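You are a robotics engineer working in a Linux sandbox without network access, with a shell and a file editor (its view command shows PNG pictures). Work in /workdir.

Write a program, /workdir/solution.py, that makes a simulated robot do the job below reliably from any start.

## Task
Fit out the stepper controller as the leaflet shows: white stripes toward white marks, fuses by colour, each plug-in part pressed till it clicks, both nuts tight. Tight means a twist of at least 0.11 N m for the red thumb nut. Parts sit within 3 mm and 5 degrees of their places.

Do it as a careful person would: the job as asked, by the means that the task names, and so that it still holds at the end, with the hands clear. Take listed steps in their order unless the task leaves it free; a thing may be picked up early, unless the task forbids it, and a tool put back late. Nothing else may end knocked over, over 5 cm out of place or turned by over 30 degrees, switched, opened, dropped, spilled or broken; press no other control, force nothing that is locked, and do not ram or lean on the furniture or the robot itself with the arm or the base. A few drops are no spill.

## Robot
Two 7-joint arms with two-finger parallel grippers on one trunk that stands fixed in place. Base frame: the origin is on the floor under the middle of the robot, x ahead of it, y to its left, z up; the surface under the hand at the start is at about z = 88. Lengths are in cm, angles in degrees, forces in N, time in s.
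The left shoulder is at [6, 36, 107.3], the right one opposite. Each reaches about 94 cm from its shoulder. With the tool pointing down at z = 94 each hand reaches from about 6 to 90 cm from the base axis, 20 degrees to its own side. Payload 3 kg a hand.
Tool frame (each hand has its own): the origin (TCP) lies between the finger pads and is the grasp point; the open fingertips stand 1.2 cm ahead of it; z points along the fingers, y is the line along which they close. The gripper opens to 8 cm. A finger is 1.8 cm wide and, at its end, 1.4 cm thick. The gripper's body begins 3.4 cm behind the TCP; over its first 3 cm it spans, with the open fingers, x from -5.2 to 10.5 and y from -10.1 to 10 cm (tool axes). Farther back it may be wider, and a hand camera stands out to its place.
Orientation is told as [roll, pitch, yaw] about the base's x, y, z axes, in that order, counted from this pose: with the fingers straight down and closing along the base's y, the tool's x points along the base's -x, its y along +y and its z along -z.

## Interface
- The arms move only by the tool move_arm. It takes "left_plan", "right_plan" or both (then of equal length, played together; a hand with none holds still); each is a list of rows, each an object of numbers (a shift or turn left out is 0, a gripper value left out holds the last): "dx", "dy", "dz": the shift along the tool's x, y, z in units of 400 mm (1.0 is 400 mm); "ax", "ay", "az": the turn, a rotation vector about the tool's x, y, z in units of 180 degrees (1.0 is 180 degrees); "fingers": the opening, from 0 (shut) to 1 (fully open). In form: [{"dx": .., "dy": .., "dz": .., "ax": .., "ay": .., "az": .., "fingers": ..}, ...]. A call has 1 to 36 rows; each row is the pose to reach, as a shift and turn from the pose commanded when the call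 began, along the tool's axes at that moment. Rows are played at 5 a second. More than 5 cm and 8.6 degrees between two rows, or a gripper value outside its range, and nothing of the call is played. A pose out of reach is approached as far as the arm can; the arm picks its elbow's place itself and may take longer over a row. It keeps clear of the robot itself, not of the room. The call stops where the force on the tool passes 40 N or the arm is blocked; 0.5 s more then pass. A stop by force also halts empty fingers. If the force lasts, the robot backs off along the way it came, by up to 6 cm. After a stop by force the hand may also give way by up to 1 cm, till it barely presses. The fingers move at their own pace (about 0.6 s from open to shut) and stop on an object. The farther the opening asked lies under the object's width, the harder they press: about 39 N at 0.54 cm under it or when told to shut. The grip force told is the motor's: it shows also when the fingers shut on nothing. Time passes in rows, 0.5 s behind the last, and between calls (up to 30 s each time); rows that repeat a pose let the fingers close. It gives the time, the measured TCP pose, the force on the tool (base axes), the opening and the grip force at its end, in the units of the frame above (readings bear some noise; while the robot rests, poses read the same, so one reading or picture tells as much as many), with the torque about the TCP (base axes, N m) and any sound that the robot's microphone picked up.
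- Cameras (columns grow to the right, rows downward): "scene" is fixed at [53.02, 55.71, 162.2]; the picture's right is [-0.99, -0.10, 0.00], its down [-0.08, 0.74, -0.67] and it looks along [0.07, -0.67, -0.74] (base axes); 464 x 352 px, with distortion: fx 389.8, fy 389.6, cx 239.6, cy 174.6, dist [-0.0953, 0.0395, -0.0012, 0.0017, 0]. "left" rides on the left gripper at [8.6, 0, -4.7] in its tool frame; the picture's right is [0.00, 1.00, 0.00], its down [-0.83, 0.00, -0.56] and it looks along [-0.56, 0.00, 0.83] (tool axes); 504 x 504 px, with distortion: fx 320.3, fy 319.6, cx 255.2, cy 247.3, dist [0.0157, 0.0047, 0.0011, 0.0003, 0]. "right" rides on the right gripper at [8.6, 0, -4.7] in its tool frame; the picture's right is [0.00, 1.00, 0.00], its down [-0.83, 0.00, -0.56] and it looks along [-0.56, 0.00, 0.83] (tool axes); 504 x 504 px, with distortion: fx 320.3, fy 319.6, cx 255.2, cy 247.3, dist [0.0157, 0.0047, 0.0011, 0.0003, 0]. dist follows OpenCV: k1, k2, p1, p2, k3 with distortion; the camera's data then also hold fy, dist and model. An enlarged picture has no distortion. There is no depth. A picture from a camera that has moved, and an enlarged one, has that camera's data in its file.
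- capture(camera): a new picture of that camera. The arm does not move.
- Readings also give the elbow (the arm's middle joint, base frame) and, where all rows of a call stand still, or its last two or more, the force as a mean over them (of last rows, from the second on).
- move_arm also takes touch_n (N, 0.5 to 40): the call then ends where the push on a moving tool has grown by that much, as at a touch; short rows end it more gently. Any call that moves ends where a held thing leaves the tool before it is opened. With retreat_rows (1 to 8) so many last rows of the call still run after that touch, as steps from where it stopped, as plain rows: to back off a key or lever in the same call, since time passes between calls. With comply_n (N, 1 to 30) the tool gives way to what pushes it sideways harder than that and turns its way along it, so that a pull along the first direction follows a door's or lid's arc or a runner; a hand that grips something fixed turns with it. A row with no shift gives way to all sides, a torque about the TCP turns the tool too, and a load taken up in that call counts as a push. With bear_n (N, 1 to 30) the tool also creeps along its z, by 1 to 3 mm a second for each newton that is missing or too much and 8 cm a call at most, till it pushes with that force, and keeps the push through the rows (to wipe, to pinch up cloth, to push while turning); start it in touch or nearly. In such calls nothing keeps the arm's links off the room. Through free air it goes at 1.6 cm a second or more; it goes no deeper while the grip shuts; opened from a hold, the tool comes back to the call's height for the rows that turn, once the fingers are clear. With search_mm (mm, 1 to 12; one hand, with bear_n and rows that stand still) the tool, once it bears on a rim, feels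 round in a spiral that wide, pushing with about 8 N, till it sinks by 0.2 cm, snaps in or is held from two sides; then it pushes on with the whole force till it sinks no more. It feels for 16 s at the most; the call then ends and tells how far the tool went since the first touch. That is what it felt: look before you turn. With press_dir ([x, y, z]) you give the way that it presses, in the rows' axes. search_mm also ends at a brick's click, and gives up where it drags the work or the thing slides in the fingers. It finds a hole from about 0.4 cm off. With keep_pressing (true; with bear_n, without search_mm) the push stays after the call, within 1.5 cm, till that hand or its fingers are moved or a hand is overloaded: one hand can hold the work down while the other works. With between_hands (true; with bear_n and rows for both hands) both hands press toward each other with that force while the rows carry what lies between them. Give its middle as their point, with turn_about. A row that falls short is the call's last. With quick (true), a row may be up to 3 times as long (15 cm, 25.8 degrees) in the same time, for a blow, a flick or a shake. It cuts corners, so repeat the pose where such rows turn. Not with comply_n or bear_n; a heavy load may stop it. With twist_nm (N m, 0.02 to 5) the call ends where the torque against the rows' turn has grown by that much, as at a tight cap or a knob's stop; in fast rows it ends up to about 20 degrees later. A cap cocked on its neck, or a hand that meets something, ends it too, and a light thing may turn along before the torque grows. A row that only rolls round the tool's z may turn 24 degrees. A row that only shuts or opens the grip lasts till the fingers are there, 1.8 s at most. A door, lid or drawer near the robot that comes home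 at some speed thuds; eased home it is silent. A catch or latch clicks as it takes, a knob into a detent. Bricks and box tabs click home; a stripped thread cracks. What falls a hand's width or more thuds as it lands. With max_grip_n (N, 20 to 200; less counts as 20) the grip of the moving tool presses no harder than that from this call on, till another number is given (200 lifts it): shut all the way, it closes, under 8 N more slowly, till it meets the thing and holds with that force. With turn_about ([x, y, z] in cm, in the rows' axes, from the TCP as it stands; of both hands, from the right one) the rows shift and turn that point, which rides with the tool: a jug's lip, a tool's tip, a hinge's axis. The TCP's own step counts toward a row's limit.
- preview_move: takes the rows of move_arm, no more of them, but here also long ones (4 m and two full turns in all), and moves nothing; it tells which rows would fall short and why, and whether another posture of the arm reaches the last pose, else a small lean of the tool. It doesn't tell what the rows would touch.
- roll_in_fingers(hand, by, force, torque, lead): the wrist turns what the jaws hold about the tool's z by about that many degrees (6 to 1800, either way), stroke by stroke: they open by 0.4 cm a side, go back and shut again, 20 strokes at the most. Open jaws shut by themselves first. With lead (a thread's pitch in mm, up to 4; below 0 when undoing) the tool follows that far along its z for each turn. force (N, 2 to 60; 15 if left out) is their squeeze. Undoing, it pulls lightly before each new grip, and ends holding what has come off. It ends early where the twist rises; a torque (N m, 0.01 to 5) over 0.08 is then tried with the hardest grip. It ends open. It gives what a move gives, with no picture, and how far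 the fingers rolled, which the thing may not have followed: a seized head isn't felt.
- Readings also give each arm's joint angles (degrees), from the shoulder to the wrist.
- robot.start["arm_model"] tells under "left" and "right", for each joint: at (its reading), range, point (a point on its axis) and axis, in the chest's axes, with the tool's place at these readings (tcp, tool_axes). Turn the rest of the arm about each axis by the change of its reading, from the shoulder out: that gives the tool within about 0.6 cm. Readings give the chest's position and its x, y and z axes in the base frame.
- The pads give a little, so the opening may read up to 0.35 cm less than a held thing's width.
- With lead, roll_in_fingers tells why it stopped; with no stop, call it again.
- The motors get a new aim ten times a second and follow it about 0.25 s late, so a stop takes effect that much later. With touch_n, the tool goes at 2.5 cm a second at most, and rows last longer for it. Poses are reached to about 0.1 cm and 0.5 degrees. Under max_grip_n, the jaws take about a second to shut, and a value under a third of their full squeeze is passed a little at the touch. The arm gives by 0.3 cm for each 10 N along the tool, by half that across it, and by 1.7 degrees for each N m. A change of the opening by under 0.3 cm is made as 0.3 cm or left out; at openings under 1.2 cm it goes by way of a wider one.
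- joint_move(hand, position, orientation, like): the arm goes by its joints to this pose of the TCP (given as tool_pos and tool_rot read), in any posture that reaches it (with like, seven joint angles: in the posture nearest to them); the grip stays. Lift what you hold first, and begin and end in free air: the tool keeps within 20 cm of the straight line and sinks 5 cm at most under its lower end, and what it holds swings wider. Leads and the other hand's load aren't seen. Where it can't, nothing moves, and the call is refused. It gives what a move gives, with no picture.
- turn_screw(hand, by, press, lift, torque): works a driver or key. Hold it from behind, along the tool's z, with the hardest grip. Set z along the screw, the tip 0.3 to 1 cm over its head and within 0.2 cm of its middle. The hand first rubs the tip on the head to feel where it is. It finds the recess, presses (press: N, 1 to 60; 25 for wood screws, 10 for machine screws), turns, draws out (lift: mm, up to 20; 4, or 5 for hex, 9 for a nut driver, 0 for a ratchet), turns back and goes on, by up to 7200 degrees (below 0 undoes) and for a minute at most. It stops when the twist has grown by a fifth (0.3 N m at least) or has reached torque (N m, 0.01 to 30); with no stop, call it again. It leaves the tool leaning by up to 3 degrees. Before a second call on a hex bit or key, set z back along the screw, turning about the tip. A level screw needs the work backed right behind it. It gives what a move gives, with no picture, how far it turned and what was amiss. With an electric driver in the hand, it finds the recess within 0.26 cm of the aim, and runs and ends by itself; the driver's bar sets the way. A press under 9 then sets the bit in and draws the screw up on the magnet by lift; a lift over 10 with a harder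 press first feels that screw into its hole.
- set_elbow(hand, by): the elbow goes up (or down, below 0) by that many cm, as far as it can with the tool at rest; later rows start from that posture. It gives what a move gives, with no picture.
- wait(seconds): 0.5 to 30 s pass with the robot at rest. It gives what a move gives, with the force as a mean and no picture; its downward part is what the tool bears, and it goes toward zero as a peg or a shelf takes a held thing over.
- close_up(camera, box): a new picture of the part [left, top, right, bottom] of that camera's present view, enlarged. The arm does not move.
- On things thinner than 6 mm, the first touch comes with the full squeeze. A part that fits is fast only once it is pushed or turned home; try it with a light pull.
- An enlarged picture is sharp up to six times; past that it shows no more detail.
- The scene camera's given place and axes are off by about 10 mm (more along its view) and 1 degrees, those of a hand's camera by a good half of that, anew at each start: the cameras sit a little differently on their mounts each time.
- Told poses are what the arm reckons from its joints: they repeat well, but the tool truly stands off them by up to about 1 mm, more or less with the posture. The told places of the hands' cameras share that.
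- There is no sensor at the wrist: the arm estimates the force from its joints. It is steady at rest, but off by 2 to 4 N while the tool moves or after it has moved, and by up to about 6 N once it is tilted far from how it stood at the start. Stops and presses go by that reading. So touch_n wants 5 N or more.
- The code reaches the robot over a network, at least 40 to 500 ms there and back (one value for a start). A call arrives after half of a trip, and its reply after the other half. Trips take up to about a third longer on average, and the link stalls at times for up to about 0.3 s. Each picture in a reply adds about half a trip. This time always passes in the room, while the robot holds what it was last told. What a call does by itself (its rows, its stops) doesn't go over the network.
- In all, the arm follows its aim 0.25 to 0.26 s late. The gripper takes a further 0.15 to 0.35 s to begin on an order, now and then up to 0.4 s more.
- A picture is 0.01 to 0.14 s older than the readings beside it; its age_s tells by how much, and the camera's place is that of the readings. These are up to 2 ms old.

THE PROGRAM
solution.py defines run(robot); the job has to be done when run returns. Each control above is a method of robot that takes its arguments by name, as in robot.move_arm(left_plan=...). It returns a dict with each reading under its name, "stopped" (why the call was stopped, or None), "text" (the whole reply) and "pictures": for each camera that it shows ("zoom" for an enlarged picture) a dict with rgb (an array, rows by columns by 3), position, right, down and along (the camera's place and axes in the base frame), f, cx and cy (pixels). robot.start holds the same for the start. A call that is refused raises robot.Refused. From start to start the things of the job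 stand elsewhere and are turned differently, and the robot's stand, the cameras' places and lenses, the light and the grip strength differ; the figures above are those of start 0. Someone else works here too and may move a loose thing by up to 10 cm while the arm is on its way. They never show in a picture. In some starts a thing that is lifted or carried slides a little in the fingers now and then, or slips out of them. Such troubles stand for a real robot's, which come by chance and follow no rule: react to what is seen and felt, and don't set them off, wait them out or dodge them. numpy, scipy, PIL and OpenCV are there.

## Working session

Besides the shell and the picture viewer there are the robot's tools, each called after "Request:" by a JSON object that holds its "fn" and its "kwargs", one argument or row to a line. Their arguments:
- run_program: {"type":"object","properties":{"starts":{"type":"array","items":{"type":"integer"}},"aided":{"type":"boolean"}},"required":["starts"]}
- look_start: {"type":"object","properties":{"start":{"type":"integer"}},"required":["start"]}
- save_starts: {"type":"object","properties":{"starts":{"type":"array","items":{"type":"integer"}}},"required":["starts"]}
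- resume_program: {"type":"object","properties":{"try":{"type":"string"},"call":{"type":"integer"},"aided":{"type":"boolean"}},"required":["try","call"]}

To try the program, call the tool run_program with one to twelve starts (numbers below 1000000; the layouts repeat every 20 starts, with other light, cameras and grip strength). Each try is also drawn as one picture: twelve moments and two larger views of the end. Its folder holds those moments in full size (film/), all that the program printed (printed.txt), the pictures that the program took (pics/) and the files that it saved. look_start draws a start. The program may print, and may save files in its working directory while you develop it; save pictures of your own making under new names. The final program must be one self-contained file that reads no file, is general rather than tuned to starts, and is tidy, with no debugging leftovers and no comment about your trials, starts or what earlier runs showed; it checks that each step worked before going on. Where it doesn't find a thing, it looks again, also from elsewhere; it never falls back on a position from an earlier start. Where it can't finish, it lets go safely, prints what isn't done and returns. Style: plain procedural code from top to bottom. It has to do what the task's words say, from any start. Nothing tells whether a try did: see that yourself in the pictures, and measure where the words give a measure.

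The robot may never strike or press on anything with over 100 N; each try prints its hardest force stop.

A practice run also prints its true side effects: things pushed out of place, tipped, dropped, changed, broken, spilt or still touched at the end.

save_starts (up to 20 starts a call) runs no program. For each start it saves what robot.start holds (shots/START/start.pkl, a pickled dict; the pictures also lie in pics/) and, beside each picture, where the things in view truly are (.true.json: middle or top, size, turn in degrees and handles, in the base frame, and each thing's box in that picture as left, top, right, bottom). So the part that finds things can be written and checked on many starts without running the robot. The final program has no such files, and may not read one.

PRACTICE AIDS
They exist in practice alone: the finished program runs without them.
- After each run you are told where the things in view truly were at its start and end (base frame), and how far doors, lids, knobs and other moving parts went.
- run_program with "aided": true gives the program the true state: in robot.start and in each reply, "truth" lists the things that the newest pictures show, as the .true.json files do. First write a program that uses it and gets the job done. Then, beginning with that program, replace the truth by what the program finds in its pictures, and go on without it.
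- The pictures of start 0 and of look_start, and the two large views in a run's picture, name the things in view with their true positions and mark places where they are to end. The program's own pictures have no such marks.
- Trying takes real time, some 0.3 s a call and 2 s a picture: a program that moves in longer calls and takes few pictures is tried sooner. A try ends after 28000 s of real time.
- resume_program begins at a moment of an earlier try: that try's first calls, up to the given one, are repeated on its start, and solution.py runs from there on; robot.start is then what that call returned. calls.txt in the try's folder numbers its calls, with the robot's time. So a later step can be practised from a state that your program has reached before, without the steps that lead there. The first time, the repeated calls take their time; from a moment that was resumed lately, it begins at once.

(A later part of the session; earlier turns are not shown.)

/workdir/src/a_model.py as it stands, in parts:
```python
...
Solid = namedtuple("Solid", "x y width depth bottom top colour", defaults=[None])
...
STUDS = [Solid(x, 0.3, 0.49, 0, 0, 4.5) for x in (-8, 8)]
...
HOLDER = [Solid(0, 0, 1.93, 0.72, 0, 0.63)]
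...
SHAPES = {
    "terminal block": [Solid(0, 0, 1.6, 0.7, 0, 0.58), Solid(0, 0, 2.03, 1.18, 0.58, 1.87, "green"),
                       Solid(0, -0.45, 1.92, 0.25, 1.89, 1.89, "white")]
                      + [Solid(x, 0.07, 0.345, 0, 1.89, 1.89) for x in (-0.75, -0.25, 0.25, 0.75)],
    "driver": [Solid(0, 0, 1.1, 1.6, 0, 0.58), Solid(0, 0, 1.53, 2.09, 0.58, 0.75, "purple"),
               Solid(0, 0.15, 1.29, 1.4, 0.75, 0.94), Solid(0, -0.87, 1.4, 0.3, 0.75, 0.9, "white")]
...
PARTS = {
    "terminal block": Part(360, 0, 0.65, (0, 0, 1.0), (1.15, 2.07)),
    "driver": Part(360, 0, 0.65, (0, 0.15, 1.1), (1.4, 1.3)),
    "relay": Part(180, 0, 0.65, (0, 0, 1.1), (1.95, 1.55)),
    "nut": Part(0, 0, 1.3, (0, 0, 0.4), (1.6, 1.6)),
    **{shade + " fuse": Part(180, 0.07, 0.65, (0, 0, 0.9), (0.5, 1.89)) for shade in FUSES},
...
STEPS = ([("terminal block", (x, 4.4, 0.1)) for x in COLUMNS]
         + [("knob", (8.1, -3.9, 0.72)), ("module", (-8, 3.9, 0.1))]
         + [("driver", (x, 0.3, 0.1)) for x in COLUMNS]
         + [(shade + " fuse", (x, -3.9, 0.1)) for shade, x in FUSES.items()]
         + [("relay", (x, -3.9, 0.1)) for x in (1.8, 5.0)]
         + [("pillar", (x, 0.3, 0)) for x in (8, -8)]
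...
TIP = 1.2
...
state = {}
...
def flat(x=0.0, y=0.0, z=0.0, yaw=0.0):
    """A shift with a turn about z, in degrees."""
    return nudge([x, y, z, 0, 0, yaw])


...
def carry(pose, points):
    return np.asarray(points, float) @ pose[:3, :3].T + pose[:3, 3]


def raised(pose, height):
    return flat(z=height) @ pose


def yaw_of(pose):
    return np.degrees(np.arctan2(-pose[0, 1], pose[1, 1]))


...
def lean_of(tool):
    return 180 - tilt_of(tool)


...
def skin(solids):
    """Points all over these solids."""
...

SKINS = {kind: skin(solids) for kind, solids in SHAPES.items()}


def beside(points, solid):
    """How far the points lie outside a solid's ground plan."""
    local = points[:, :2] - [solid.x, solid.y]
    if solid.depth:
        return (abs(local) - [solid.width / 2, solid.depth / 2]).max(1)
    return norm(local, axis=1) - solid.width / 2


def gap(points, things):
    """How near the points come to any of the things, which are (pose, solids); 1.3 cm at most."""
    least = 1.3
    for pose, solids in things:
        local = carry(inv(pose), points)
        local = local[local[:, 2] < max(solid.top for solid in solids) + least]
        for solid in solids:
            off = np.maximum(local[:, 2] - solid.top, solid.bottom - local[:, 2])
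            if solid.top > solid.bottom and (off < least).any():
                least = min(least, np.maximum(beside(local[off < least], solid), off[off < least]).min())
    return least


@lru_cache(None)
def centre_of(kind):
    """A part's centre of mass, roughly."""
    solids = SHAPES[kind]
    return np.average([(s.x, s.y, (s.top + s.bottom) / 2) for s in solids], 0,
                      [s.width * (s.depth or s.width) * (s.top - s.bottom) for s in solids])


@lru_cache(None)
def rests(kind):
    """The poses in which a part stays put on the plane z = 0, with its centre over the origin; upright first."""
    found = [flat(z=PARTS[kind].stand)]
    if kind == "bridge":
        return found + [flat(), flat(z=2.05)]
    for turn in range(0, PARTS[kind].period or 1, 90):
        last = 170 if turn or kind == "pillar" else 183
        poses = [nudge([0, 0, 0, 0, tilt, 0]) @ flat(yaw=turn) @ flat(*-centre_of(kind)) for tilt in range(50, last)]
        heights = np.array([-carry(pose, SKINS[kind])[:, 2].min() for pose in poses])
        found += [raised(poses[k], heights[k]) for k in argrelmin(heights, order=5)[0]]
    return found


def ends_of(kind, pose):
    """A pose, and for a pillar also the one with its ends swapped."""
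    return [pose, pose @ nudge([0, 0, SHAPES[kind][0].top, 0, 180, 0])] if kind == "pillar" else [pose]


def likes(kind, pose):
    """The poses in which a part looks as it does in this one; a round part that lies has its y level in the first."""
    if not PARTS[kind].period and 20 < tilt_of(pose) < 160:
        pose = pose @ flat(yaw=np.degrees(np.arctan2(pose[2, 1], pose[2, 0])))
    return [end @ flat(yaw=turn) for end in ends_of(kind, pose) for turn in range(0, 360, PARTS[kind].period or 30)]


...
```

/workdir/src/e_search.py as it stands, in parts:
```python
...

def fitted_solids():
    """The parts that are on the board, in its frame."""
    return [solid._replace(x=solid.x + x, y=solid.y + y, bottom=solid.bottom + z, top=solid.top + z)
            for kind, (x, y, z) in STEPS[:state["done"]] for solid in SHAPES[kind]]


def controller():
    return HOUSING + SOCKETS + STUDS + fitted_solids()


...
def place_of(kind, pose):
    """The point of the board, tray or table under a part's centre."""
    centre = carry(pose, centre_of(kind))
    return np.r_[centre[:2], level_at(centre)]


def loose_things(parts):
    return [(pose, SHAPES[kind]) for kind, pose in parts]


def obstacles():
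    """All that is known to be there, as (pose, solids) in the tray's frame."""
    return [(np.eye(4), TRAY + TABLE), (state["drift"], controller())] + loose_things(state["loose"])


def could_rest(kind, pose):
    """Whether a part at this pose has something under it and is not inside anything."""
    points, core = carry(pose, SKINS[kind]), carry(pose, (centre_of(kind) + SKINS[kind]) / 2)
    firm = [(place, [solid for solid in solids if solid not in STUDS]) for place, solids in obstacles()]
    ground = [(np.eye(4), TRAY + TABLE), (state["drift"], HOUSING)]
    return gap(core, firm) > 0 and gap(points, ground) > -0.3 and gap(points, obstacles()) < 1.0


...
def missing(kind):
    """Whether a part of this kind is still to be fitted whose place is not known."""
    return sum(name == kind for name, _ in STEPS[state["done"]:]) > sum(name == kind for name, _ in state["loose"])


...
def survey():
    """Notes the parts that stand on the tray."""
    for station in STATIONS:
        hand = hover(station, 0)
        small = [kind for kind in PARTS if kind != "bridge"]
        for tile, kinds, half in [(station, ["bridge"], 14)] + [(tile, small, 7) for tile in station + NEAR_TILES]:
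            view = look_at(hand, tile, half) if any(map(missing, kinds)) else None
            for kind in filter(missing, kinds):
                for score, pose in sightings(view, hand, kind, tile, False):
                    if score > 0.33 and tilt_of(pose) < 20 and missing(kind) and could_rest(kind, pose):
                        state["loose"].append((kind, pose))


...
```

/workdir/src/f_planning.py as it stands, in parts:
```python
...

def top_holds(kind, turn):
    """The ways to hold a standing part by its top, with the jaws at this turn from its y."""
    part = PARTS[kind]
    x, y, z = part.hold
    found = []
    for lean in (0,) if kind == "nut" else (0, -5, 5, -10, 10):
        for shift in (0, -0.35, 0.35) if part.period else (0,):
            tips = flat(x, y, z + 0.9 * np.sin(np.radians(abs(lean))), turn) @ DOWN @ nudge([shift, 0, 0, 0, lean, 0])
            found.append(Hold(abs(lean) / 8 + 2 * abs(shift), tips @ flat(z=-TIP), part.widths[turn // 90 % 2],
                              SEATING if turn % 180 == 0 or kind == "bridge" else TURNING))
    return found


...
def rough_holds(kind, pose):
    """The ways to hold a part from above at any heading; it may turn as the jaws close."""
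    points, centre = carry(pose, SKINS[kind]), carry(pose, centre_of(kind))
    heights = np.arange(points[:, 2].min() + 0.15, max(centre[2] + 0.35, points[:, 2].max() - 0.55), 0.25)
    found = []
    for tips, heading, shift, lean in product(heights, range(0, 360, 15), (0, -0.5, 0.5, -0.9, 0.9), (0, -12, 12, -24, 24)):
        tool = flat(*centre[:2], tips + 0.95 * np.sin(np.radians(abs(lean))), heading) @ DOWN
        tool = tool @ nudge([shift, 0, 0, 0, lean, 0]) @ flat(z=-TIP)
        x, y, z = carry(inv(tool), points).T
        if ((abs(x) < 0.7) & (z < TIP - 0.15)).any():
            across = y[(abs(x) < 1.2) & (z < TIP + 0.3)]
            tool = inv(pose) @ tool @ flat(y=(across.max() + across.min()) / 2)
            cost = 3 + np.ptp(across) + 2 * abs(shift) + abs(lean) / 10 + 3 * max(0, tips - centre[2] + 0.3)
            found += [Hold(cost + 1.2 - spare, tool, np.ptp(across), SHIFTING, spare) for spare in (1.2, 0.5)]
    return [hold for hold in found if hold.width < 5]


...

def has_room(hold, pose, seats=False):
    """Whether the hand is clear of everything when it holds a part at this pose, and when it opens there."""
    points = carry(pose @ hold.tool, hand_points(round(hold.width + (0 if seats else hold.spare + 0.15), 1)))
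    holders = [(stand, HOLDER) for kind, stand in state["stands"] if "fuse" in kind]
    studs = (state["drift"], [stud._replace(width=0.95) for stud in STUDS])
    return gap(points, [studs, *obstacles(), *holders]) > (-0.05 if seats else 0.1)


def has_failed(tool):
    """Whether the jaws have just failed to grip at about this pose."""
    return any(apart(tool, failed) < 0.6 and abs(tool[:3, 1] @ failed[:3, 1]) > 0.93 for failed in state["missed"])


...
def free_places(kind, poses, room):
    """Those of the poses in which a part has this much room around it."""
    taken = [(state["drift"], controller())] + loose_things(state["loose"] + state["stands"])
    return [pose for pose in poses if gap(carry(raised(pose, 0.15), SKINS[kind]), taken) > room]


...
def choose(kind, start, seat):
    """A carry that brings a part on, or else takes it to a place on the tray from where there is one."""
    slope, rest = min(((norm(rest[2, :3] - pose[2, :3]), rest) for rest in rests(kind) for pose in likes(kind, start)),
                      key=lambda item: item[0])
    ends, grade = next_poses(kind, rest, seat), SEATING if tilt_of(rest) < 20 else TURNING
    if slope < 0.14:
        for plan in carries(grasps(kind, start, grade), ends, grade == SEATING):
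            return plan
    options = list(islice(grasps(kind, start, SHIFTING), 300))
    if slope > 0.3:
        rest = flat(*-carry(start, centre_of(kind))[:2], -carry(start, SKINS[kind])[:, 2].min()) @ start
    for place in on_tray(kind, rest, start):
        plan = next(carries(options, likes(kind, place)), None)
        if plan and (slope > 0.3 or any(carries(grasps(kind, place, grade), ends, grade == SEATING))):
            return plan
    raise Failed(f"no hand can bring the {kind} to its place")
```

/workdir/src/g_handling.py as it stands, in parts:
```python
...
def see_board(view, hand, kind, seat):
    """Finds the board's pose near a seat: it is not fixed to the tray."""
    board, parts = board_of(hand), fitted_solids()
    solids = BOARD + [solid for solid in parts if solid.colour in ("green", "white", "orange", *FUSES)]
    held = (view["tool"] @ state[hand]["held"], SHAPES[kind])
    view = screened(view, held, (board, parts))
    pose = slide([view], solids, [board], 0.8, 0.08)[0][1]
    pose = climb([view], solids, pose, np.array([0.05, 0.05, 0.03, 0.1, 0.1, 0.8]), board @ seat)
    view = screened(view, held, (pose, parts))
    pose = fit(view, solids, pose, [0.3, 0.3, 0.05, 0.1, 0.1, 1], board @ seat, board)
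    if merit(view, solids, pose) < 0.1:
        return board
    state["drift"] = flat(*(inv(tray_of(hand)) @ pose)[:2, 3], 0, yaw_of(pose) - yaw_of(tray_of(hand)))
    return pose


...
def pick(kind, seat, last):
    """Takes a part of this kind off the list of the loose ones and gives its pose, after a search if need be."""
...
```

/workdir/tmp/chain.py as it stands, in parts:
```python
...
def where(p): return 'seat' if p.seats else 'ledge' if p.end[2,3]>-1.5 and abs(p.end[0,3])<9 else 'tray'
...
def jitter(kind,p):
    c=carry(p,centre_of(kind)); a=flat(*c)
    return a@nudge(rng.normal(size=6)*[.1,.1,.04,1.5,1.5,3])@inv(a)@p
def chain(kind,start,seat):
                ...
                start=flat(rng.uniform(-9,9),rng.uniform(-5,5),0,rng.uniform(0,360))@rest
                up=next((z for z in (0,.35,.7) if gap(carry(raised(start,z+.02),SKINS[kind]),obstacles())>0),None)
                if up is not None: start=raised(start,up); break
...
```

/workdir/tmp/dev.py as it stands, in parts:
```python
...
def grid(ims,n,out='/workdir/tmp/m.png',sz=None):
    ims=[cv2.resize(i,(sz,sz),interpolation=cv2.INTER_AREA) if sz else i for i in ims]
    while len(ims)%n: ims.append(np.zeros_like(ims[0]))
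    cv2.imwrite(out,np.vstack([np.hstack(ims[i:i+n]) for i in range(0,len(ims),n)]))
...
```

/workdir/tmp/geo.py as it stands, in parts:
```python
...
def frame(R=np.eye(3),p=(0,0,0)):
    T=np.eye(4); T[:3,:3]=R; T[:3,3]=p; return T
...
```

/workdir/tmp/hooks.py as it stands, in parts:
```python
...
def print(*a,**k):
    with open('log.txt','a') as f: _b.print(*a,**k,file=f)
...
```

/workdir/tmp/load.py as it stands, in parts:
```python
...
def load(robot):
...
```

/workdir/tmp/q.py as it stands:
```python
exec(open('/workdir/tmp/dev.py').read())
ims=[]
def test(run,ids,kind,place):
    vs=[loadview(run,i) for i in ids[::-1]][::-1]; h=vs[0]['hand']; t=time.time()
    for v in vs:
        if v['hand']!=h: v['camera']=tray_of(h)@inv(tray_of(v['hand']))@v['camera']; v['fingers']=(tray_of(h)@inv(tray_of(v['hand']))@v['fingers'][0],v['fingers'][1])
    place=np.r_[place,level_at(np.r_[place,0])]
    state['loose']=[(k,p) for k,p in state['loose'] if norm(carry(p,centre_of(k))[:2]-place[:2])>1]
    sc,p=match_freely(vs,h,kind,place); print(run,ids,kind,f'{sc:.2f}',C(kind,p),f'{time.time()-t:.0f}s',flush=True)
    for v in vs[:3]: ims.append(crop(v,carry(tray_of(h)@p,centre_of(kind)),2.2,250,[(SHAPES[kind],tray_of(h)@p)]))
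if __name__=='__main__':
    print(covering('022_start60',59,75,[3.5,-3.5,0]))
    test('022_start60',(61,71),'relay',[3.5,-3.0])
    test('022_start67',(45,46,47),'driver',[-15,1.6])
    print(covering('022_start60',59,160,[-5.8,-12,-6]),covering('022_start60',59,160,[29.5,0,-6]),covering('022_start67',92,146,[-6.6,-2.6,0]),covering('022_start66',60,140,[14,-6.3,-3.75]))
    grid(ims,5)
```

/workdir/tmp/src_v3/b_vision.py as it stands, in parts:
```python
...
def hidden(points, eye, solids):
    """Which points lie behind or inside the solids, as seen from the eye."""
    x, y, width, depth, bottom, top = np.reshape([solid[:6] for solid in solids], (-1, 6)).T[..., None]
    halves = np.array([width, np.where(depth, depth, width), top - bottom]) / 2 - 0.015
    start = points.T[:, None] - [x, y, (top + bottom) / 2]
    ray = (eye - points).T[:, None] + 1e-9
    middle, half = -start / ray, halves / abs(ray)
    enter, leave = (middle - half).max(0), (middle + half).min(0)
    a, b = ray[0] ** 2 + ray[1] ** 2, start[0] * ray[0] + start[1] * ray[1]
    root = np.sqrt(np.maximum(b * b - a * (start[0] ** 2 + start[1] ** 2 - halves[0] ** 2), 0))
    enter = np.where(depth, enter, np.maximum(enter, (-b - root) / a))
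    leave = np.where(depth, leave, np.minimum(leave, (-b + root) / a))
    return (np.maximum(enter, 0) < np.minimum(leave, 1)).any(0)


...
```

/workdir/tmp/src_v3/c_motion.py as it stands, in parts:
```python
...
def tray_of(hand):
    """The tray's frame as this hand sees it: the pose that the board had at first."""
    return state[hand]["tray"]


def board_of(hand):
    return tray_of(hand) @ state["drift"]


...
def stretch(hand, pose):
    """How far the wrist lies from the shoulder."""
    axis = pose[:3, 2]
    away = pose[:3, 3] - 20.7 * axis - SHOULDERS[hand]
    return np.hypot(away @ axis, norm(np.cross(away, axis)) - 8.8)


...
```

```bash
cd /workdir && python3 - <<'E'
def sub(f,a,b):
    s=open('src/'+f).read(); assert s.count(a)==1,(f,a,s.count(a)); open('src/'+f,'w').write(s.replace(a,b))
s=open('src/a_model.py').read()
a=s.index('def beside'); b=s.index('@lru_cache(None)\ndef centre_of')
s=s[:a]+'''@lru_cache(None)
def extents(solids):
    """For a tuple of solids: their middles and half sizes, each indexed [axis, solid], and which are round."""
    x, y, width, depth, bottom, top = np.reshape([solid[:6] for solid in solids], (-1, 6)).T
    return np.array([x, y, (top + bottom) / 2]), np.array([width, np.where(depth, depth, width), top - bottom]) / 2, depth == 0


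def outside(points, solids):
    """How far the points lie beside each solid and above or below it, each indexed [solid, point]."""
    middles, halves, is_round = extents(tuple(solids))
    local = abs(points.T[:, None] - middles[..., None])
    over = local - halves[..., None]
    return np.where(is_round[:, None], np.hypot(local[0], local[1]) - halves[0, :, None], np.maximum(*over[:2])), over[2]


def gap(points, things):
    """How near the points come to any of the things, which are (pose, solids); 1.3 cm at most."""
    least = 1.3
    for pose, solids in things:
        middles, halves, _ = extents(tuple(solids))
        local = (points - pose[:3, 3]) @ pose[:3, :3]
        for axis in (2, 0, 1):
            low, high = (middles - halves)[axis].min(), (middles + halves)[axis].max()
            local = local[abs(local[:, axis] - (low + high) / 2) < (high - low) / 2 + max(least, 0)]
        least = np.maximum(*outside(local, solids)).min(initial=least)
    return least


'''+s[b:]
open('src/a_model.py','w').write(s)
sub('b_vision.py','''    x, y, width, depth, bottom, top = np.reshape([solid[:6] for solid in solids], (-1, 6)).T[..., None]
    halves = np.array([width, np.where(depth, depth, width), top - bottom]) / 2 - 0.015
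    start = points.T[:, None] - [x, y, (top + bottom) / 2]
''','''    middles, halves, is_round = (values[..., None] for values in extents(tuple(solids)))
    start, halves = points.T[:, None] - middles, halves - 0.015
''')
sub('b_vision.py','''    enter = np.where(depth, enter, np.maximum(enter, (-b - root) / a))
    leave = np.where(depth, leave, np.minimum(leave, (-b + root) / a))''','''    enter = np.where(is_round, np.maximum(enter, (-b - root) / a), enter)
    leave = np.where(is_round, np.minimum(leave, (-b + root) / a), leave)''')
sub('g_handling.py','''        local = carry(inv(pose), points)
        for solid in solids:
            lift = max(lift, solid.top + 0.7 - local[beside(local, solid) < 1.0, 2].min(initial=99))
''','''        local = carry(inv(pose), points)
        needs = np.array([solid.top + 0.7 for solid in solids])[:, None] - local[:, 2]
        local, needs = local[needs.max(0) > lift], needs[:, needs.max(0) > lift]
        lift = needs[outside(local, solids)[0] < 1.0].max(initial=lift)
''')
sub('e_search.py','''def fitted_solids():
    """The parts that are on the board, in its frame."""
    return [solid._replace(x=solid.x + x, y=solid.y + y, bottom=solid.bottom + z, top=solid.top + z)
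            for kind, (x, y, z) in STEPS[:state["done"]] for solid in SHAPES[kind]]
''','''@lru_cache(None)
def solids_after(count):
    """The parts that are on the board after so many steps, in its frame."""
    return [solid._replace(x=solid.x + x, y=solid.y + y, bottom=solid.bottom + z, top=solid.top + z)
            for kind, (x, y, z) in STEPS[:count] for solid in SHAPES[kind]]
''')
sub('e_search.py','STUDS + fitted_solids()','STUDS + solids_after(state["done"])')
sub('g_handling.py','board_of(hand), fitted_solids()','board_of(hand), solids_after(state["done"])')
sub('e_search.py','''def loose_things(parts):''','''def nearest_rest(kind, pose):
    """The way of resting that comes nearest to a pose, as (slope to it, rest, the pose's like that is nearest)."""
    return min(((norm(rest[2, :3] - like[2, :3]), rest, like) for rest in rests(kind) for like in likes(kind, pose)),
               key=lambda item: item[0])


def laid(kind, pose):
    """A pose, put flat on the board, the tray or the table if it nearly rests there."""
    slope, rest, like = nearest_rest(kind, pose)
    resting = flat(*place_of(kind, pose), yaw_of(like @ inv(rest))) @ flat(*-carry(rest, centre_of(kind))[:2]) @ rest
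    return resting if slope < 0.14 and abs(resting[2, 3] - like[2, 3]) < 0.25 else pose


def loose_things(parts):''')
sub('e_search.py','''    state["loose"].append((kind, pose))
    return True''','''    state["loose"].append((kind, laid(kind, pose)))
    return True''')
sub('f_planning.py','''    slope, rest = min(((norm(rest[2, :3] - pose[2, :3]), rest) for rest in rests(kind) for pose in likes(kind, start)),
                      key=lambda item: item[0])
''','''    slope, rest, _ = nearest_rest(kind, start)
''')
E
sed -i 's/fitted_solids()/solids_after(state["done"])/' tmp/hooks.py
sed -i 's/return a@nudge(rng.normal(size=6)\*\[.1,.1,.04,1.5,1.5,3\])@inv(a)@p/return laid(kind,a@nudge(rng.normal(size=6)*[.1,.1,.04,1.5,1.5,3])@inv(a)@p)/' tmp/chain.py
timeout 500 python3 -m cProfile -o tmp/prof.out tmp/chain.py 2 wall 025_start68 1 ; python3 -c "
import pstats; pstats.Stats('tmp/prof.out').sort_stats('cumtime').print_stats(28)" | cut -c1-150 | tail -34
```

```text
termin c(-11.19,0.54,-2.69) up(0.00,0.00,1.00) y52: | r0 L24>24 tray | l2 L0>0 seat 74s
termin c(-11.12,-3.92,-2.74) up(-1.00,0.00,0.00) y38: | l0 L0>0 tray | l1 L0>90 ledge | l2 L0>0 seat 65s
termin c(-10.88,4.08,-2.92) up(-0.00,0.00,-1.00) y-62: | l0 L12>12 tray | l1 L0>90 ledge | l0 L0>0 tray | l1 L0>90 ledge | l2 L0>0 seat 112s
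termin c(-11.21,-4.46,-3.16) up(-0.00,1.00,0.00) y111: | l0 L0>0 tray | l1 L9>81 ledge | l0 L0>0 tray | l2 L0>0 seat 55s
termin c(-11.02,-2.06,-2.74) up(1.00,0.00,0.00) y-143: | r0 L24>24 tray | r1 L0>90 ledge | l2 L0>0 seat 73s
termin c(-11.14,3.91,-3.16) up(0.00,-1.00,0.00) y-81: | l0 L0>0 tray | l1 L9>81 ledge | l2 L0>0 seat 47s
   Ordered by: cumulative time
   List reduced from 3363 to 28 due to restriction <28>

   ncalls  tottime  percall  cumtime  percall filename:lineno(function)
    890/1    0.102    0.000  428.343  428.343 {built-in method builtins.exec}
        1    0.003    0.003  428.343  428.343 tmp/chain.py:1(<module>)
        6    0.002    0.000  425.435   70.906 tmp/chain.py:18(chain)
       20    0.030    0.002  425.399   21.270 /workdir/src/f_planning.py:155(choose)
     2438    2.508    0.001  415.104    0.170 /workdir/src/f_planning.py:91(grasps)
    42913    1.963    0.000  333.911    0.008 /workdir/src/f_planning.py:78(has_room)
    44388  185.140    0.004  325.738    0.007 /workdir/src/a_model.py:204(gap)
  1063837   81.778    0.000   87.355    0.000 /workdir/src/a_model.py:196(outside)
    94025    2.372    0.000   62.163    0.001 /workdir/src/f_planning.py:68(strain)
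87506/78122    0.146    0.000   49.453    0.001 {built-in method builtins.any}
       20    0.001    0.000   45.009    2.250 /workdir/src/f_planning.py:144(next_poses)
       18    0.028    0.002   45.005    2.500 /workdir/src/f_planning.py:137(on_ledge)
   191846    5.187    0.000   35.750    0.000 /workdir/src/c_motion.py:60(stretch)
  7695484   30.520    0.000   30.520    0.000 {method 'reduce' of 'numpy.ufunc' objects}
  4287531    5.403    0.000   26.905    0.000 {method 'min' of 'numpy.ndarray' objects}
    94025    0.682    0.000   24.536    0.000 /workdir/src/c_motion.py:67(reachable)
   254060    5.442    0.000   21.260    0.000 /workdir/src/a_model.py:122(nudge)
   208657    0.420    0.000   18.266    0.000 /workdir/src/a_model.py:117(flat)
      133    0.139    0.001   16.143    0.121 /workdir/src/f_planning.py:103(carries)
  3216897    3.214    0.000   15.931    0.000 {method 'max' of 'numpy.ndarray' objects}
        8    3.045    0.381   14.800    1.850 /workdir/src/f_planning.py:51(rough_holds)
  4546339   14.019    0.000   14.019    0.000 {built-in method builtins.abs}
   254060   12.450    0.000   12.450    0.000 {Rodrigues}
    95505    1.084    0.000   12.174    0.000 /workdir/src/a_model.py:142(raised)
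```

```bash
cd /workdir && python3 - <<'E'
def sub(f,a,b):
    s=open('src/'+f).read(); assert s.count(a)==1,(f,a,s.count(a)); open('src/'+f,'w').write(s.replace(a,b))
s=open('src/a_model.py').read()
a=s.index('def gap'); b=s.index('@lru_cache(None)\ndef centre_of')
s=s[:a]+'''@lru_cache(None)
def bounds(solids):
    """The middle and the half size of the box around a tuple of solids, as columns."""
    middles, halves, _ = extents(solids)
    low, high = (middles - halves).min(1, keepdims=True), (middles + halves).max(1, keepdims=True)
    return (low + high) / 2, (high - low) / 2


def is_clear(points, things, room):
    """Whether the points keep more than this room from all the things, which are (pose, solids)."""
    points = np.ascontiguousarray(points.T)
    for pose, solids in things:
        middle, half = bounds(tuple(solids))
        local = pose[:3, :3].T @ (points - pose[:3, 3:])
        near = (abs(local - middle) <= half + room).all(0)
        if near.any() and np.maximum(*outside(local[:, near].T, solids)).min() <= room:
            return False
    return True


'''+s[b:]
open('src/a_model.py','w').write(s)
sub('e_search.py','gap(core, firm) > 0 and gap(points, ground) > -0.3 and gap(points, obstacles()) < 1.0','is_clear(core, firm, 0) and is_clear(points, ground, -0.3) and not is_clear(points, obstacles(), 1.0)')
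sub('f_planning.py','gap(points, [studs, *obstacles(), *holders]) > (-0.05 if seats else 0.1)','is_clear(points, [studs, *obstacles(), *holders], -0.05 if seats else 0.1)')
sub('f_planning.py','gap(carry(raised(pose, 0.15), SKINS[kind]), taken) > room]','is_clear(carry(raised(pose, 0.15), SKINS[kind]), taken, room)]')
sub('c_motion.py','''    return np.hypot(away @ axis, norm(np.cross(away, axis)) - 8.8)''','''    along = away @ axis
    return np.hypot(along, norm(away - along * axis) - 8.8)''')
E
sed -i 's/gap(carry(raised(start,z+.02),SKINS\[kind\]),obstacles())>0/is_clear(carry(raised(start,z+.02),SKINS[kind]),obstacles(),0)/' tmp/chain.py; grep -n "gap(" src/*
(timeout 570 python3 tmp/chain.py 1 tray 025_start68 4 5 7 11 14 16 18 > tmp/s1.txt 2>&1 &) ; timeout 570 python3 tmp/chain.py 2 wall 025_start68 4 7 11 14 16 18 > tmp/s2.txt 2>&1; cat tmp/s1.txt; echo; cat tmp/s2.txt
```

```text
knob   c(19.55,8.40,-2.96) up(0.00,0.00,1.00) y53: | r2 L0>0 seat 0s
knob   c(12.34,5.53,-2.85) up(-1.00,0.00,0.00) y-167: | r0 L12>12 tray | r1 L0>90 ledge | r2 L0>0 seat 12s
knob   c(13.94,3.79,-2.94) up(-0.00,0.00,-1.00) y-20: | r1 L0>90 ledge | l1 L0>0 tray | l1 L0>90 ledge | r2 L10>10 seat 16s
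module c(-25.21,1.62,-3.00) up(0.00,0.00,1.00) y97: FAILED 8s
module c(-14.34,1.83,-2.87) up(-0.89,0.00,0.45) y-42: | l1 L0>63 ledge FAILED 15s
module c(-12.94,6.60,-2.87) up(-0.97,0.00,-0.22) y59: | l0 L0>0 tray | l1 L17>86 ledge FAILED 19s
module c(-19.98,-2.26,-2.97) up(-0.00,0.00,-1.00) y1: | l1 L0>77 ledge | l0 L0>0 tray | l1 L9>94 ledge FAILED 24s
module c(-20.95,7.74,-2.87) up(0.89,0.00,0.45) y68: | l1 L0>63 ledge FAILED 13s
module c(-18.11,-0.91,-2.87) up(0.97,0.00,-0.22) y118: | l1 L0>0 tray | l1 L9>94 ledge FAILED 17s
module c(-17.89,2.14,-2.31) up(0.00,-0.89,0.45) y-80: FAILED 13s
module c(-27.10,-1.41,-2.35) up(0.00,-0.91,-0.41) y34: FAILED 13s
driver c(-18.70,-0.00,-2.95) up(0.00,0.00,1.00) y169: | l0 L0>0 tray | l2 L0>0 seat 3s
driver c(-13.16,8.53,-2.96) up(-0.94,0.00,0.34) y-166: | l1 L0>70 ledge | l2 L0>0 seat 1s
driver c(-22.83,-1.18,-2.99) up(-1.00,0.00,-0.09) y46: | l1 L0>0 tray | l1 L0>95 ledge | l2 L0>0 seat 4s
driver c(-16.39,-3.79,-2.59) up(-0.00,0.00,-1.00) y-94: | l1 L9>72 ledge | l0 L0>0 tray | l1 L0>99 ledge | l2 L0>0 seat 12s
driver c(-25.08,0.62,-2.66) up(-0.00,0.92,0.39) y122: | l1 L0>0 tray | l1 L0>67 ledge | l1 L0>0 tray | l2 L0>0 seat 11s
driver c(-15.98,2.67,-2.73) up(-0.00,0.91,-0.41) y109: | l1 L17>97 ledge | l1 L0>0 tray | l2 L0>0 seat 6s
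driver c(-12.97,3.92,-2.96) up(0.94,0.00,0.34) y-164: | l0 L0>0 tray | l1 L17>53 ledge | l2 L0>0 seat 8s
driver c(-19.24,2.60,-2.99) up(1.00,0.00,-0.09) y-105: | l0 L0>0 tray | l1 L0>95 ledge | l2 L0>0 seat 5s
driver c(-18.63,1.27,-2.74) up(0.00,-0.92,0.39) y140: | l1 L0>67 ledge | l2 L0>0 seat 1s
driver c(-24.13,8.72,-2.77) up(0.00,-0.99,-0.16) y158: | l1 L0>99 ledge | l2 L0>0 seat 1s
blue f c(26.23,8.38,-2.53) up(0.00,0.00,1.00) y-129: | r2 L0>0 seat 0s
blue f c(17.36,8.68,-2.84) up(-1.00,0.00,0.00) y64: | r1 L0>90 ledge | l2 L0>0 seat 2s
blue f c(16.63,2.17,-3.10) up(-0.00,0.00,-1.00) y97: | r0 L0>0 tray | r1 L0>90 ledge | l0 L0>0 tray | l1 L0>90 ledge | l2 L0>0 seat 29s
blue f c(25.81,-4.99,-3.50) up(-0.00,1.00,0.00) y108: | r1 L9>81 tray | r2 L0>0 seat 0s
relay  c(21.41,6.28,-2.59) up(0.00,0.00,1.00) y-39: | r2 L0>0 seat 0s
relay  c(18.35,-1.36,-3.00) up(-1.00,0.00,0.00) y8: | r1 L0>90 ledge | l2 L0>0 seat 5s
relay  c(25.13,-3.09,-2.80) up(-0.00,0.00,-1.00) y-74: | r1 L0>90 ledge | l0 L0>0 tray | l1 L0>90 ledge | l0 L0>0 tray | l2 L0>0 seat 31s
relay  c(16.95,3.64,-2.79) up(-0.00,1.00,0.00) y-54: | r1 L0>90 ledge | l0 L0>0 tray | l2 L0>0 seat 9s
pillar c(-23.43,-2.51,-2.25) up(0.00,0.00,1.00) y-66: | l2 L0>0 seat 0s
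pillar c(-13.04,-4.01,-3.05) up(-1.00,0.00,0.00) y35: | l1 L0>90 ledge | l2 L10>10 seat 17s
nut    c(24.00,0.10,-3.09) up(0.00,0.00,1.00) y70: | r2 L0>0 seat 0s
nut    c(24.53,7.49,-2.89) up(-0.83,0.00,0.56) y101: | r1 L15>71 ledge | l2 L0>0 seat 2s
nut    c(23.51,8.25,-2.95) up(-1.00,0.00,0.00) y79: | r1 L0>90 ledge | l0 L0>0 tray | l2 L0>0 seat 13s
nut    c(15.16,5.71,-3.21) up(-0.00,0.00,-1.00) y179: | r1 L0>90 ledge | l0 L0>0 tray | l1 L0>90 ledge | l2 L0>0 seat 20s

knob   c(11.12,0.54,-2.96) up(0.00,0.00,1.00) y172: FAILED 6s
knob   c(10.86,3.99,-2.85) up(-1.00,0.00,0.00) y-85: | r0 L12>12 tray | r1 L0>90 ledge | r2 L10>10 seat 15s
knob   c(11.48,-0.04,-2.94) up(-0.00,0.00,-1.00) y-108: | r0 L24>24 tray | r1 L0>90 ledge | l1 L9>9 tray | l1 L0>90 ledge | r2 L10>10 seat 25s
driver c(-11.48,-2.71,-2.95) up(0.00,0.00,1.00) y-112: | l0 L12>12 tray | l2 L0>0 seat 10s
driver c(-11.24,4.65,-2.96) up(-0.94,0.00,0.34) y24: | l0 L0>0 tray | l1 L17>53 ledge | l2 L0>0 seat 12s
driver c(-11.40,3.19,-2.99) up(-1.00,0.00,-0.09) y-161: | l1 L0>95 ledge | l2 L0>0 seat 1s
driver c(-11.46,1.67,-2.59) up(-0.00,0.00,-1.00) y71: | l0 L24>24 tray | l1 L17>68 ledge | r1 L0>0 tray | l1 L0>95 ledge | l2 L0>0 seat 28s
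driver c(-10.93,4.01,-2.66) up(-0.00,0.92,0.39) y-7: | l0 L12>12 tray | l1 L0>67 ledge | l1 L0>0 tray | l2 L0>0 seat 17s
driver c(-10.78,-3.15,-2.73) up(-0.00,0.91,-0.41) y-158: | l0 L0>0 tray | l1 L17>97 ledge | l1 L0>0 tray | l2 L0>0 seat 19s
driver c(-11.05,0.02,-2.96) up(0.94,0.00,0.34) y-92: | l0 L24>24 tray | l1 L0>70 ledge | l2 L0>0 seat 8s
driver c(-11.34,-3.20,-2.99) up(1.00,0.00,-0.09) y-73: | l0 L0>0 tray | l1 L0>95 ledge | l2 L0>0 seat 10s
driver c(-11.66,-3.83,-2.74) up(0.00,-0.92,0.39) y63: | l0 L0>0 tray | l1 L0>67 ledge | l2 L0>0 seat 9s
driver c(-11.43,4.24,-2.77) up(0.00,-0.99,-0.16) y-98: | l1 L0>99 ledge | l2 L0>0 seat 1s
blue f c(11.36,2.99,-2.53) up(0.00,0.00,1.00) y124: | r0 L12>12 tray | r2 L0>0 seat 12s
blue f c(11.28,-1.79,-2.84) up(-1.00,0.00,0.00) y30: | r0 L0>0 tray | r1 L0>90 ledge | l2 L0>0 seat 13s
blue f c(11.00,-2.30,-3.10) up(-0.00,0.00,-1.00) y69: | r0 L12>12 tray | r1 L0>90 ledge | l0 L0>0 tray | l1 L17>73 tray | r2 L0>0 seat 33s
blue f c(11.45,-2.58,-3.50) up(-0.00,1.00,0.00) y16: | r0 L12>12 tray | r1 L9>81 tray | r2 L0>0 seat 3s
relay  c(10.90,0.99,-2.59) up(0.00,0.00,1.00) y93: | r0 L24>24 tray | r2 L0>0 seat 9s
relay  c(11.43,-3.39,-3.00) up(-1.00,0.00,0.00) y-90: | r0 L12>12 tray | r1 L0>90 ledge | l2 L0>0 seat 21s
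relay  c(11.13,-2.27,-2.80) up(-0.00,0.00,-1.00) y110: | r0 L12>12 tray | r1 L0>90 ledge | l0 L0>0 tray | l1 L0>90 ledge | l2 L0>0 seat 42s
relay  c(11.05,-4.88,-2.79) up(-0.00,1.00,0.00) y-40: | r0 L0>0 tray | r1 L0>90 ledge | l0 L0>0 tray | l2 L0>0 seat 32s
pillar c(-10.92,-0.93,-2.25) up(0.00,0.00,1.00) y49: | l0 L24>24 tray | l2 L0>0 seat 18s
pillar c(-11.52,1.49,-3.05) up(-1.00,0.00,0.00) y-79: | l0 L24>24 tray | l1 L0>90 ledge | l2 L0>0 seat 51s
nut    c(10.66,2.50,-3.09) up(0.00,0.00,1.00) y10: | r0 L24>24 tray | r2 L0>0 seat 7s
nut    c(11.29,2.76,-2.89) up(-0.83,0.00,0.56) y-45: | r0 L12>12 tray | r1 L15>71 ledge | l2 L0>0 seat 16s
nut    c(11.31,-1.58,-2.95) up(-1.00,0.00,0.00) y178: | r0 L24>24 tray | r0 L0>0 tray | r1 L0>90 ledge | l0 L0>0 tray | l2 L0>0 seat 25s
nut    c(11.67,-1.89,-3.21) up(-0.00,0.00,-1.00) y90: | r0 L24>24 tray | l1 L0>90 ledge | l0 L0>0 tray | l1 L0>90 ledge | l2 L0>0 seat 39s
```

```bash
cd /workdir && python3 - <<'E'
def sub(f,a,b):
    s=open('src/'+f).read(); assert s.count(a)==1,(f,a,s.count(a)); open('src/'+f,'w').write(s.replace(a,b))
s=open('src/f_planning.py').read()
a=s.index('@lru_cache(None)\ndef hand_points'); b=s.index('def top_holds')
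s=s[:a]+'''def hand_solids(width):
    """The hand with its jaws this far apart, in the tool's frame: its body, the camera's bracket and the fingers."""
    body = [Solid(0, 0, 4.8, 20.4, -9, -3.4), Solid(-3.85, 0, 2.9, 3.6, -9, -4.2), Solid(6.5, 0, 8.2, 4.6, -8, -3.4)]
    return body + [Solid(0, side * (width + thick) / 2, 1.9, thick, top, tip) for side in (-1, 1)
                   for thick, top, tip in ((1.5, -0.6, TIP), (2.0, -1.4, -0.6), (2.55, -3.4, -1.4))]


@lru_cache(None)
def hand_points(width):
    return skin(hand_solids(width))


'''+s[b:]
a=s.index('def has_room'); b=s.index('def has_failed')
s=s[:a]+'''def has_room(hold, pose, seats=False):
    """Whether the hand is clear of everything when it holds a part at this pose, and when it opens there."""
    tool, width, room = pose @ hold.tool, round(hold.width + (0 if seats else hold.spare + 0.15), 1), -0.05 if seats else 0.1
    holders = [(stand, HOLDER) for kind, stand in state["stands"] if "fuse" in kind]
    return (is_clear(carry(state["drift"], STUD_POINTS), [(tool, hand_solids(width))], room)
            and is_clear(carry(tool, hand_points(width)), obstacles() + holders, room))


'''+s[b:]
s=s.replace('(0, -12, 12, -24, 24)','(0, -12, 12, -24, 24, 31)')
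open('src/f_planning.py','w').write(s)
sub('a_model.py','''SKINS = {kind: skin(solids) for kind, solids in SHAPES.items()}
''','''SKINS = {kind: skin(solids) for kind, solids in SHAPES.items()}
STUD_POINTS = skin(STUDS)
''')
E
cat > tmp/normal.py <<'E'
exec(open('/workdir/tmp/dev.py').read())
import re
for d in sorted(sum([glob.glob('/workdir/runs/'+a+'*') for a in sys.argv[1:]],[])):
    cs=sorted(glob.glob(d+'/c*.pkl'),key=lambda f:int(re.findall(r'c(\d+)\.pkl',f)[0]))
    state.clear(); state.update(pickle.load(open(cs[0],'rb'))); state['missed']=[]; out=[]; t=time.time()
    for n,(kind,seat) in enumerate(STEPS):
        state['done']=n; seat=flat(*seat)
        if missing(kind): out.append('MISSING '+kind); continue
        try:
            p=choose(kind,pick(kind,seat,None),seat); L=lean_of(p.start@p.hold.tool)
            out.append(p.hand[0]+('' if p.seats else 'X')+(f'L{L:.0f}' if L>1 else '')+('s' if abs(p.hold.tool[0,3]-PARTS[kind].hold[0])>.3 and L<1 else ''))
        except Failed: out.append('FAILED '+kind)
    print(d[-7:],np.round(tray_of('left')[:2,3],0),' '.join(out),f'{time.time()-t:.0f}s',flush=True)
E
(timeout 570 python3 tmp/chain.py 1 tray 025_start68 5 > tmp/s1.txt 2>&1;  timeout 400 python3 tmp/chain.py 3 board 025_start68 1 4 7 11 14 16 18 >> tmp/s1.txt 2>&1 ) & python3 tmp/normal.py 025 022; wait; cat tmp/s1.txt
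```

```text
start60 [63. -2.] ls l l l r l l l l l r r r rs r r l r r r 4s
start61 [69. -1.] lL10 l l l r l r l l l r r r rs r r l rL10 r r 3s
start62 [62.  2.] ls l l l r l l l l l r r r rs r r l l r r 4s
start63 [63.  5.] ls l l l r l l l l l r r r rs r r l l r r 4s
start64 [69.  0.] lL5 l l l r l l l l l r r r rs r r l lL10 r r 3s
start65 [66.  2.] ls l l l r l l l l l r r r rs r r l l r r 3s
start66 [ 69. -12.] lXs rL10 rL5 rL10 r lL5 r r r l r r r rs r r l r r r 7s
start67 [63. -9.] lL5 l l l r l r r l l r r r rs r r l r r r 3s
start68 [62.  1.] ls l l l r l l l l l r r r rs r r l l r r 3s
start69 [68.  9.] ls l l l r l l l l l lL5 l r rs r r l l rX r 6s
start70 [69.  1.] lL5 l l l r l l l l l r r r rs r r l lL5 r r 2s
start71 [57.  4.] ls l l l r l l l l l r r r rs r r l l r r 3s
start72 [63. -9.] lL5 l l l r l r r l l r r r rs r r l r r r 2s
start73 [59. 13.] ls l l l r l l l l l r l r rs r r l l l r 3s
start74 [59.  9.] ls l l l r l l l l l r r r rs r r l l l r 3s
start75 [66.  6.] ls l l l r l l l l l r r r rs r r l l r r 3s
start76 [57. -7.] ls l l l r l r l l l r r r rs r r l r r r 3s
start77 [64.  2.] ls l l l r l l l l l r r r rs r r l l r r 2s
module c(-19.86,8.44,-3.00) up(0.00,0.00,1.00) y53: | l2 L0>0 seat 0s
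module c(-12.49,5.53,-2.87) up(-0.89,0.00,0.45) y-167: | l1 L0>63 ledge | l2 L0>0 seat 0s
module c(-26.47,5.17,-2.87) up(-0.97,0.00,-0.22) y-166: | l1 L9>94 ledge | l2 L0>0 seat 0s
module c(-21.63,6.84,-2.97) up(-0.00,0.00,-1.00) y-148: | l1 L17>60 ledge | l0 L0>0 tray | l1 L9>94 ledge | l2 L0>0 seat 10s
module c(-14.34,1.83,-2.87) up(0.89,0.00,0.45) y138: | l1 L0>63 ledge | l2 L0>0 seat 0s
module c(-12.94,6.60,-2.87) up(0.97,0.00,-0.22) y-121: | l0 L0>0 tray | l1 L17>86 ledge | l2 L0>0 seat 4s
module c(-19.98,-2.26,-2.31) up(0.00,-0.89,0.45) y-89: FAILED 15s
module c(-13.88,0.16,-2.35) up(0.00,-0.91,-0.41) y-126: FAILED 12s
termin c(-7.52,-2.68,1.40) up(0.05,-0.01,1.00) y-74: | l2 L3>0 seat 0s
termin c(-6.98,-1.15,1.01) up(-1.00,0.00,0.00) y-175: | l0 L0>0 tray | l1 L0>90 ledge | l2 L0>0 seat 6s
termin c(-2.18,-4.03,1.53) up(0.05,0.05,-1.00) y-119: | l1 L3>87 ledge | l0 L0>0 tray | l1 L0>90 ledge | l0 L0>0 tray | l2 L0>0 seat 11s
termin c(1.11,4.28,1.34) up(-0.03,1.00,-0.05) y13: | r0 L0>3 tray | r1 L0>90 ledge | l0 L0>0 tray | l2 L0>0 seat 6s
termin c(1.64,1.75,1.67) up(1.00,-0.02,0.04) y65: | l1 L1>88 ledge | l2 L0>0 seat 1s
termin c(4.40,-1.09,1.39) up(-0.00,-1.00,0.06) y42: | l1 L0>87 ledge | l2 L0>0 seat 1s
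knob   c(-4.45,-0.10,1.50) up(0.05,-0.01,1.00) y127: | r2 L3>0 seat 0s
knob   c(-0.89,-1.04,1.59) up(-1.00,-0.01,0.01) y-108: | l1 L0>89 ledge | l2 L10>10 seat 2s
knob   c(-4.95,0.40,1.52) up(-0.04,0.02,-1.00) y-24: | l1 L2>91 ledge | l0 L0>0 tray | l1 L0>90 ledge | r2 L0>0 seat 12s
driver c(0.49,-3.34,1.59) up(-0.01,-0.00,1.00) y160: | l1 L1>0 tray | l2 L0>0 seat 3s
driver c(1.05,1.54,1.50) up(-0.93,-0.01,0.37) y118: | r0 L0>2 tray | r1 L0>70 ledge | l2 L0>0 seat 6s
driver c(7.10,-1.00,0.76) up(-1.00,0.00,-0.09) y91: | r0 L0>0 tray | r1 L0>95 ledge | l2 L0>0 seat 15s
driver c(3.83,2.32,1.16) up(-0.00,0.00,-1.00) y160: | r0 L0>0 tray | r1 L9>72 ledge | l1 L0>0 tray | l1 L0>0 tray | l1 L0>0 tray | r1 L0>99 ledge | l2 L0>0 seat 52s
driver c(4.36,-4.21,1.81) up(0.00,0.93,0.38) y162: | r0 L0>1 tray | r1 L0>67 ledge | l1 L0>0 tray | l2 L0>0 seat 10s
driver c(-3.12,2.14,1.02) up(-0.00,0.91,-0.41) y-87: | l0 L0>0 tray | l1 L17>97 ledge | l1 L0>0 tray | l2 L0>0 seat 16s
driver c(-4.70,1.19,1.47) up(0.93,0.04,0.38) y80: | l0 L0>3 tray | l1 L0>70 ledge | l2 L0>0 seat 6s
driver c(-5.29,0.46,1.43) up(1.00,-0.04,-0.03) y143: | l1 L2>92 ledge | l2 L0>0 seat 1s
driver c(-2.29,-3.09,1.69) up(0.02,-0.92,0.38) y-142: | l1 L1>68 ledge | l2 L0>0 seat 1s
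driver c(-3.65,-1.34,1.66) up(-0.04,-0.98,-0.18) y174: | l1 L9>10 tray | r1 L0>99 ledge | l2 L0>0 seat 4s
blue f c(5.14,-1.19,1.22) up(0.00,0.00,1.00) y179: | r0 L0>0 tray | r2 L0>0 seat 28s
blue f c(-8.18,-1.12,0.91) up(-1.00,0.00,0.00) y11: | r0 L0>0 tray | l1 L0>90 ledge | l2 L0>0 seat 9s
blue f c(-2.74,-2.97,0.65) up(-0.00,0.00,-1.00) y179: | l0 L0>0 tray | l1 L0>90 ledge | l0 L0>0 tray | l1 L0>90 ledge | l2 L0>0 seat 32s
blue f c(-6.81,-1.62,0.25) up(-0.00,1.00,0.00) y65: | l0 L0>0 tray | l1 L17>73 tray | r2 L0>0 seat 5s
relay  c(7.69,3.94,1.16) up(0.00,0.00,1.00) y-92: | r0 L0>0 tray | r2 L0>0 seat 8s
relay  c(8.23,2.17,0.76) up(-1.00,0.00,0.00) y-168: | r0 L0>0 tray | r1 L0>90 ledge | l2 L0>0 seat 24s
relay  c(6.22,3.22,0.95) up(-0.00,0.00,-1.00) y128: | l1 L0>90 ledge | l0 L0>0 tray | l1 L0>90 ledge | l2 L0>0 seat 22s
relay  c(3.29,-1.97,0.97) up(-0.00,1.00,0.00) y1: | r0 L24>24 tray | r1 L0>90 ledge | l0 L0>0 tray | l2 L0>0 seat 51s
pillar c(-3.04,-2.00,1.50) up(0.00,0.00,1.00) y150: | l2 L0>0 seat 1s
pillar c(-2.61,2.76,1.34) up(-1.00,0.01,-0.01) y140: | l0 L12>13 tray | l1 L0>90 ledge | l2 L10>10 seat 63s
```

```bash
cd /workdir && grep -h "INSPECT pillar\|DROP pillar" runs/025_start75/log.txt | cut -c1-170; grep -A4 "DROP bridge" runs/025_start72/log.txt | cut -c1-200; grep -i "pillar\|spacer" runs/025_start69/*.txt | grep -v "^runs/025_start69/log" | cut -c1-250 | head; cat > tmp/q2.py <<'E'
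exec(open('/workdir/tmp/q.py').read().split("if __name__")[0])
test('025_start70',(69,70,71),'yellow fuse',[-15,-2.5])
test('025_start73',(68,69,70),'blue fuse',[20.44,-4.98])
test('025_start75',(51,52,53),'red fuse',[26,-3.9])
test('025_start69',(55,56,57),'blue fuse',[15.6,-3.8])
test('025_start76',(104,105,106),'yellow fuse',[15.7,-4])
test('025_start74',(71,72,73),'driver',[.4,-.4])
test('025_start71',(40,41,42),'knob',[-4.4,-5.3])
test('025_start72',(80,81,82),'relay',[11,0])
grid(ims,6)
E
rm -f tmp/m.png; python3 tmp/q2.py
```

```text
DROP pillar 0.92 [7.81 0.3  8.2 ] []
[v099] [v100] [v101] INSPECT pillar 0.17 at [8.78 3.45 0.  ] c [9.02 2.57 2.31] (9.62,2.70,3.67|-142.5,-89.6,34.2)t156 t=3977
[v106] [v107] [v108] INSPECT pillar 0.16 at [-2.47  8.13 -3.75] c [-1.58  7.71 -2.01] (-2.32,7.03,-0.89|-23.9,140.2,29.6)t138 t=4145
[v109] [v110] [v111] INSPECT pillar 0.09 at [ 2.27  8.22 -3.75] c [ 1.16  9.46 -0.87] (1.16,10.65,-1.78|46.5,30.3,-60.9)t53 t=4221
[v112] [v113] [v114] INSPECT pillar 0.30 at [10.76  2.97 -3.75] c [10.38  3.03 -0.46] (10.49,1.55,-0.19|-79.9,75.2,67.2)t100 t=4300
[v119] [v120] [v121] INSPECT pillar 0.00 at [18.57 -5.75 -3.75] c [17.89 -5.67 -3.82] (19.33,-5.79,-3.43|-141.9,9.9,109.0)t105 t=4483
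[v122] [v123] [v124] INSPECT pillar 0.21 at [13.51 -5.73 -3.75] c [13.41 -4.59 -2.88] (12.63,-4.92,-1.64|-45.0,138.9,3.8)t146 t=4548
[v129] [v130] [v131] INSPECT pillar 0.23 at [-27.69  -5.09  -3.75] c [-27.44  -5.9   -2.86] (-26.73,-5.93,-1.54|-168.9,-20.3,42.8)t151 t=4711
[v132] [v133] [v134] INSPECT pillar 0.27 at [-11.11  -4.97  -3.75] c [-10.67  -4.54  -0.52] (-10.66,-6.04,-0.53|-75.2,58.8,59.5)t90 t=4785
[v135] [v136] [v137] INSPECT pillar 0.13 at [-26.68  11.29  -3.75] c [-27.51  10.12  -2.87] (-26.79,10.28,-1.56|169.2,7.6,-43.6)t151 t=4841
DROP bridge 0.67 [3.23 3.75 6.95] []
Trying again: the right hand did not get the bridge to where it was sent
[v090] [v091] Not done: TIME CAP
025_start70 (69, 70, 71) yellow fuse 0.69 c(-14.29,-2.49,-3.11) up(0.01,0.01,-1.00) 19s
025_start73 (68, 69, 70) blue fuse 0.76 c(20.56,-4.72,-3.08) up(-0.01,0.03,-1.00) 20s
025_start75 (51, 52, 53) red fuse 0.81 c(26.29,-3.79,-3.08) up(0.00,0.01,-1.00) 18s
025_start69 (55, 56, 57) blue fuse 0.78 c(15.57,-3.69,-2.69) up(0.02,0.03,1.00) 19s
025_start76 (104, 105, 106) yellow fuse 0.78 c(15.65,-4.08,-2.77) up(-1.00,0.00,-0.01) 19s
025_start74 (71, 72, 73) driver 0.66 c(0.53,-0.36,1.29) up(0.75,-0.01,-0.66) 45s
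025_start71 (40, 41, 42) knob 0.53 c(-4.57,-5.11,0.90) up(-1.00,0.03,0.04) 10s
025_start72 (80, 81, 82) relay 0.83 c(10.91,0.04,-3.03) up(-1.00,0.01,-0.00) 20s
```

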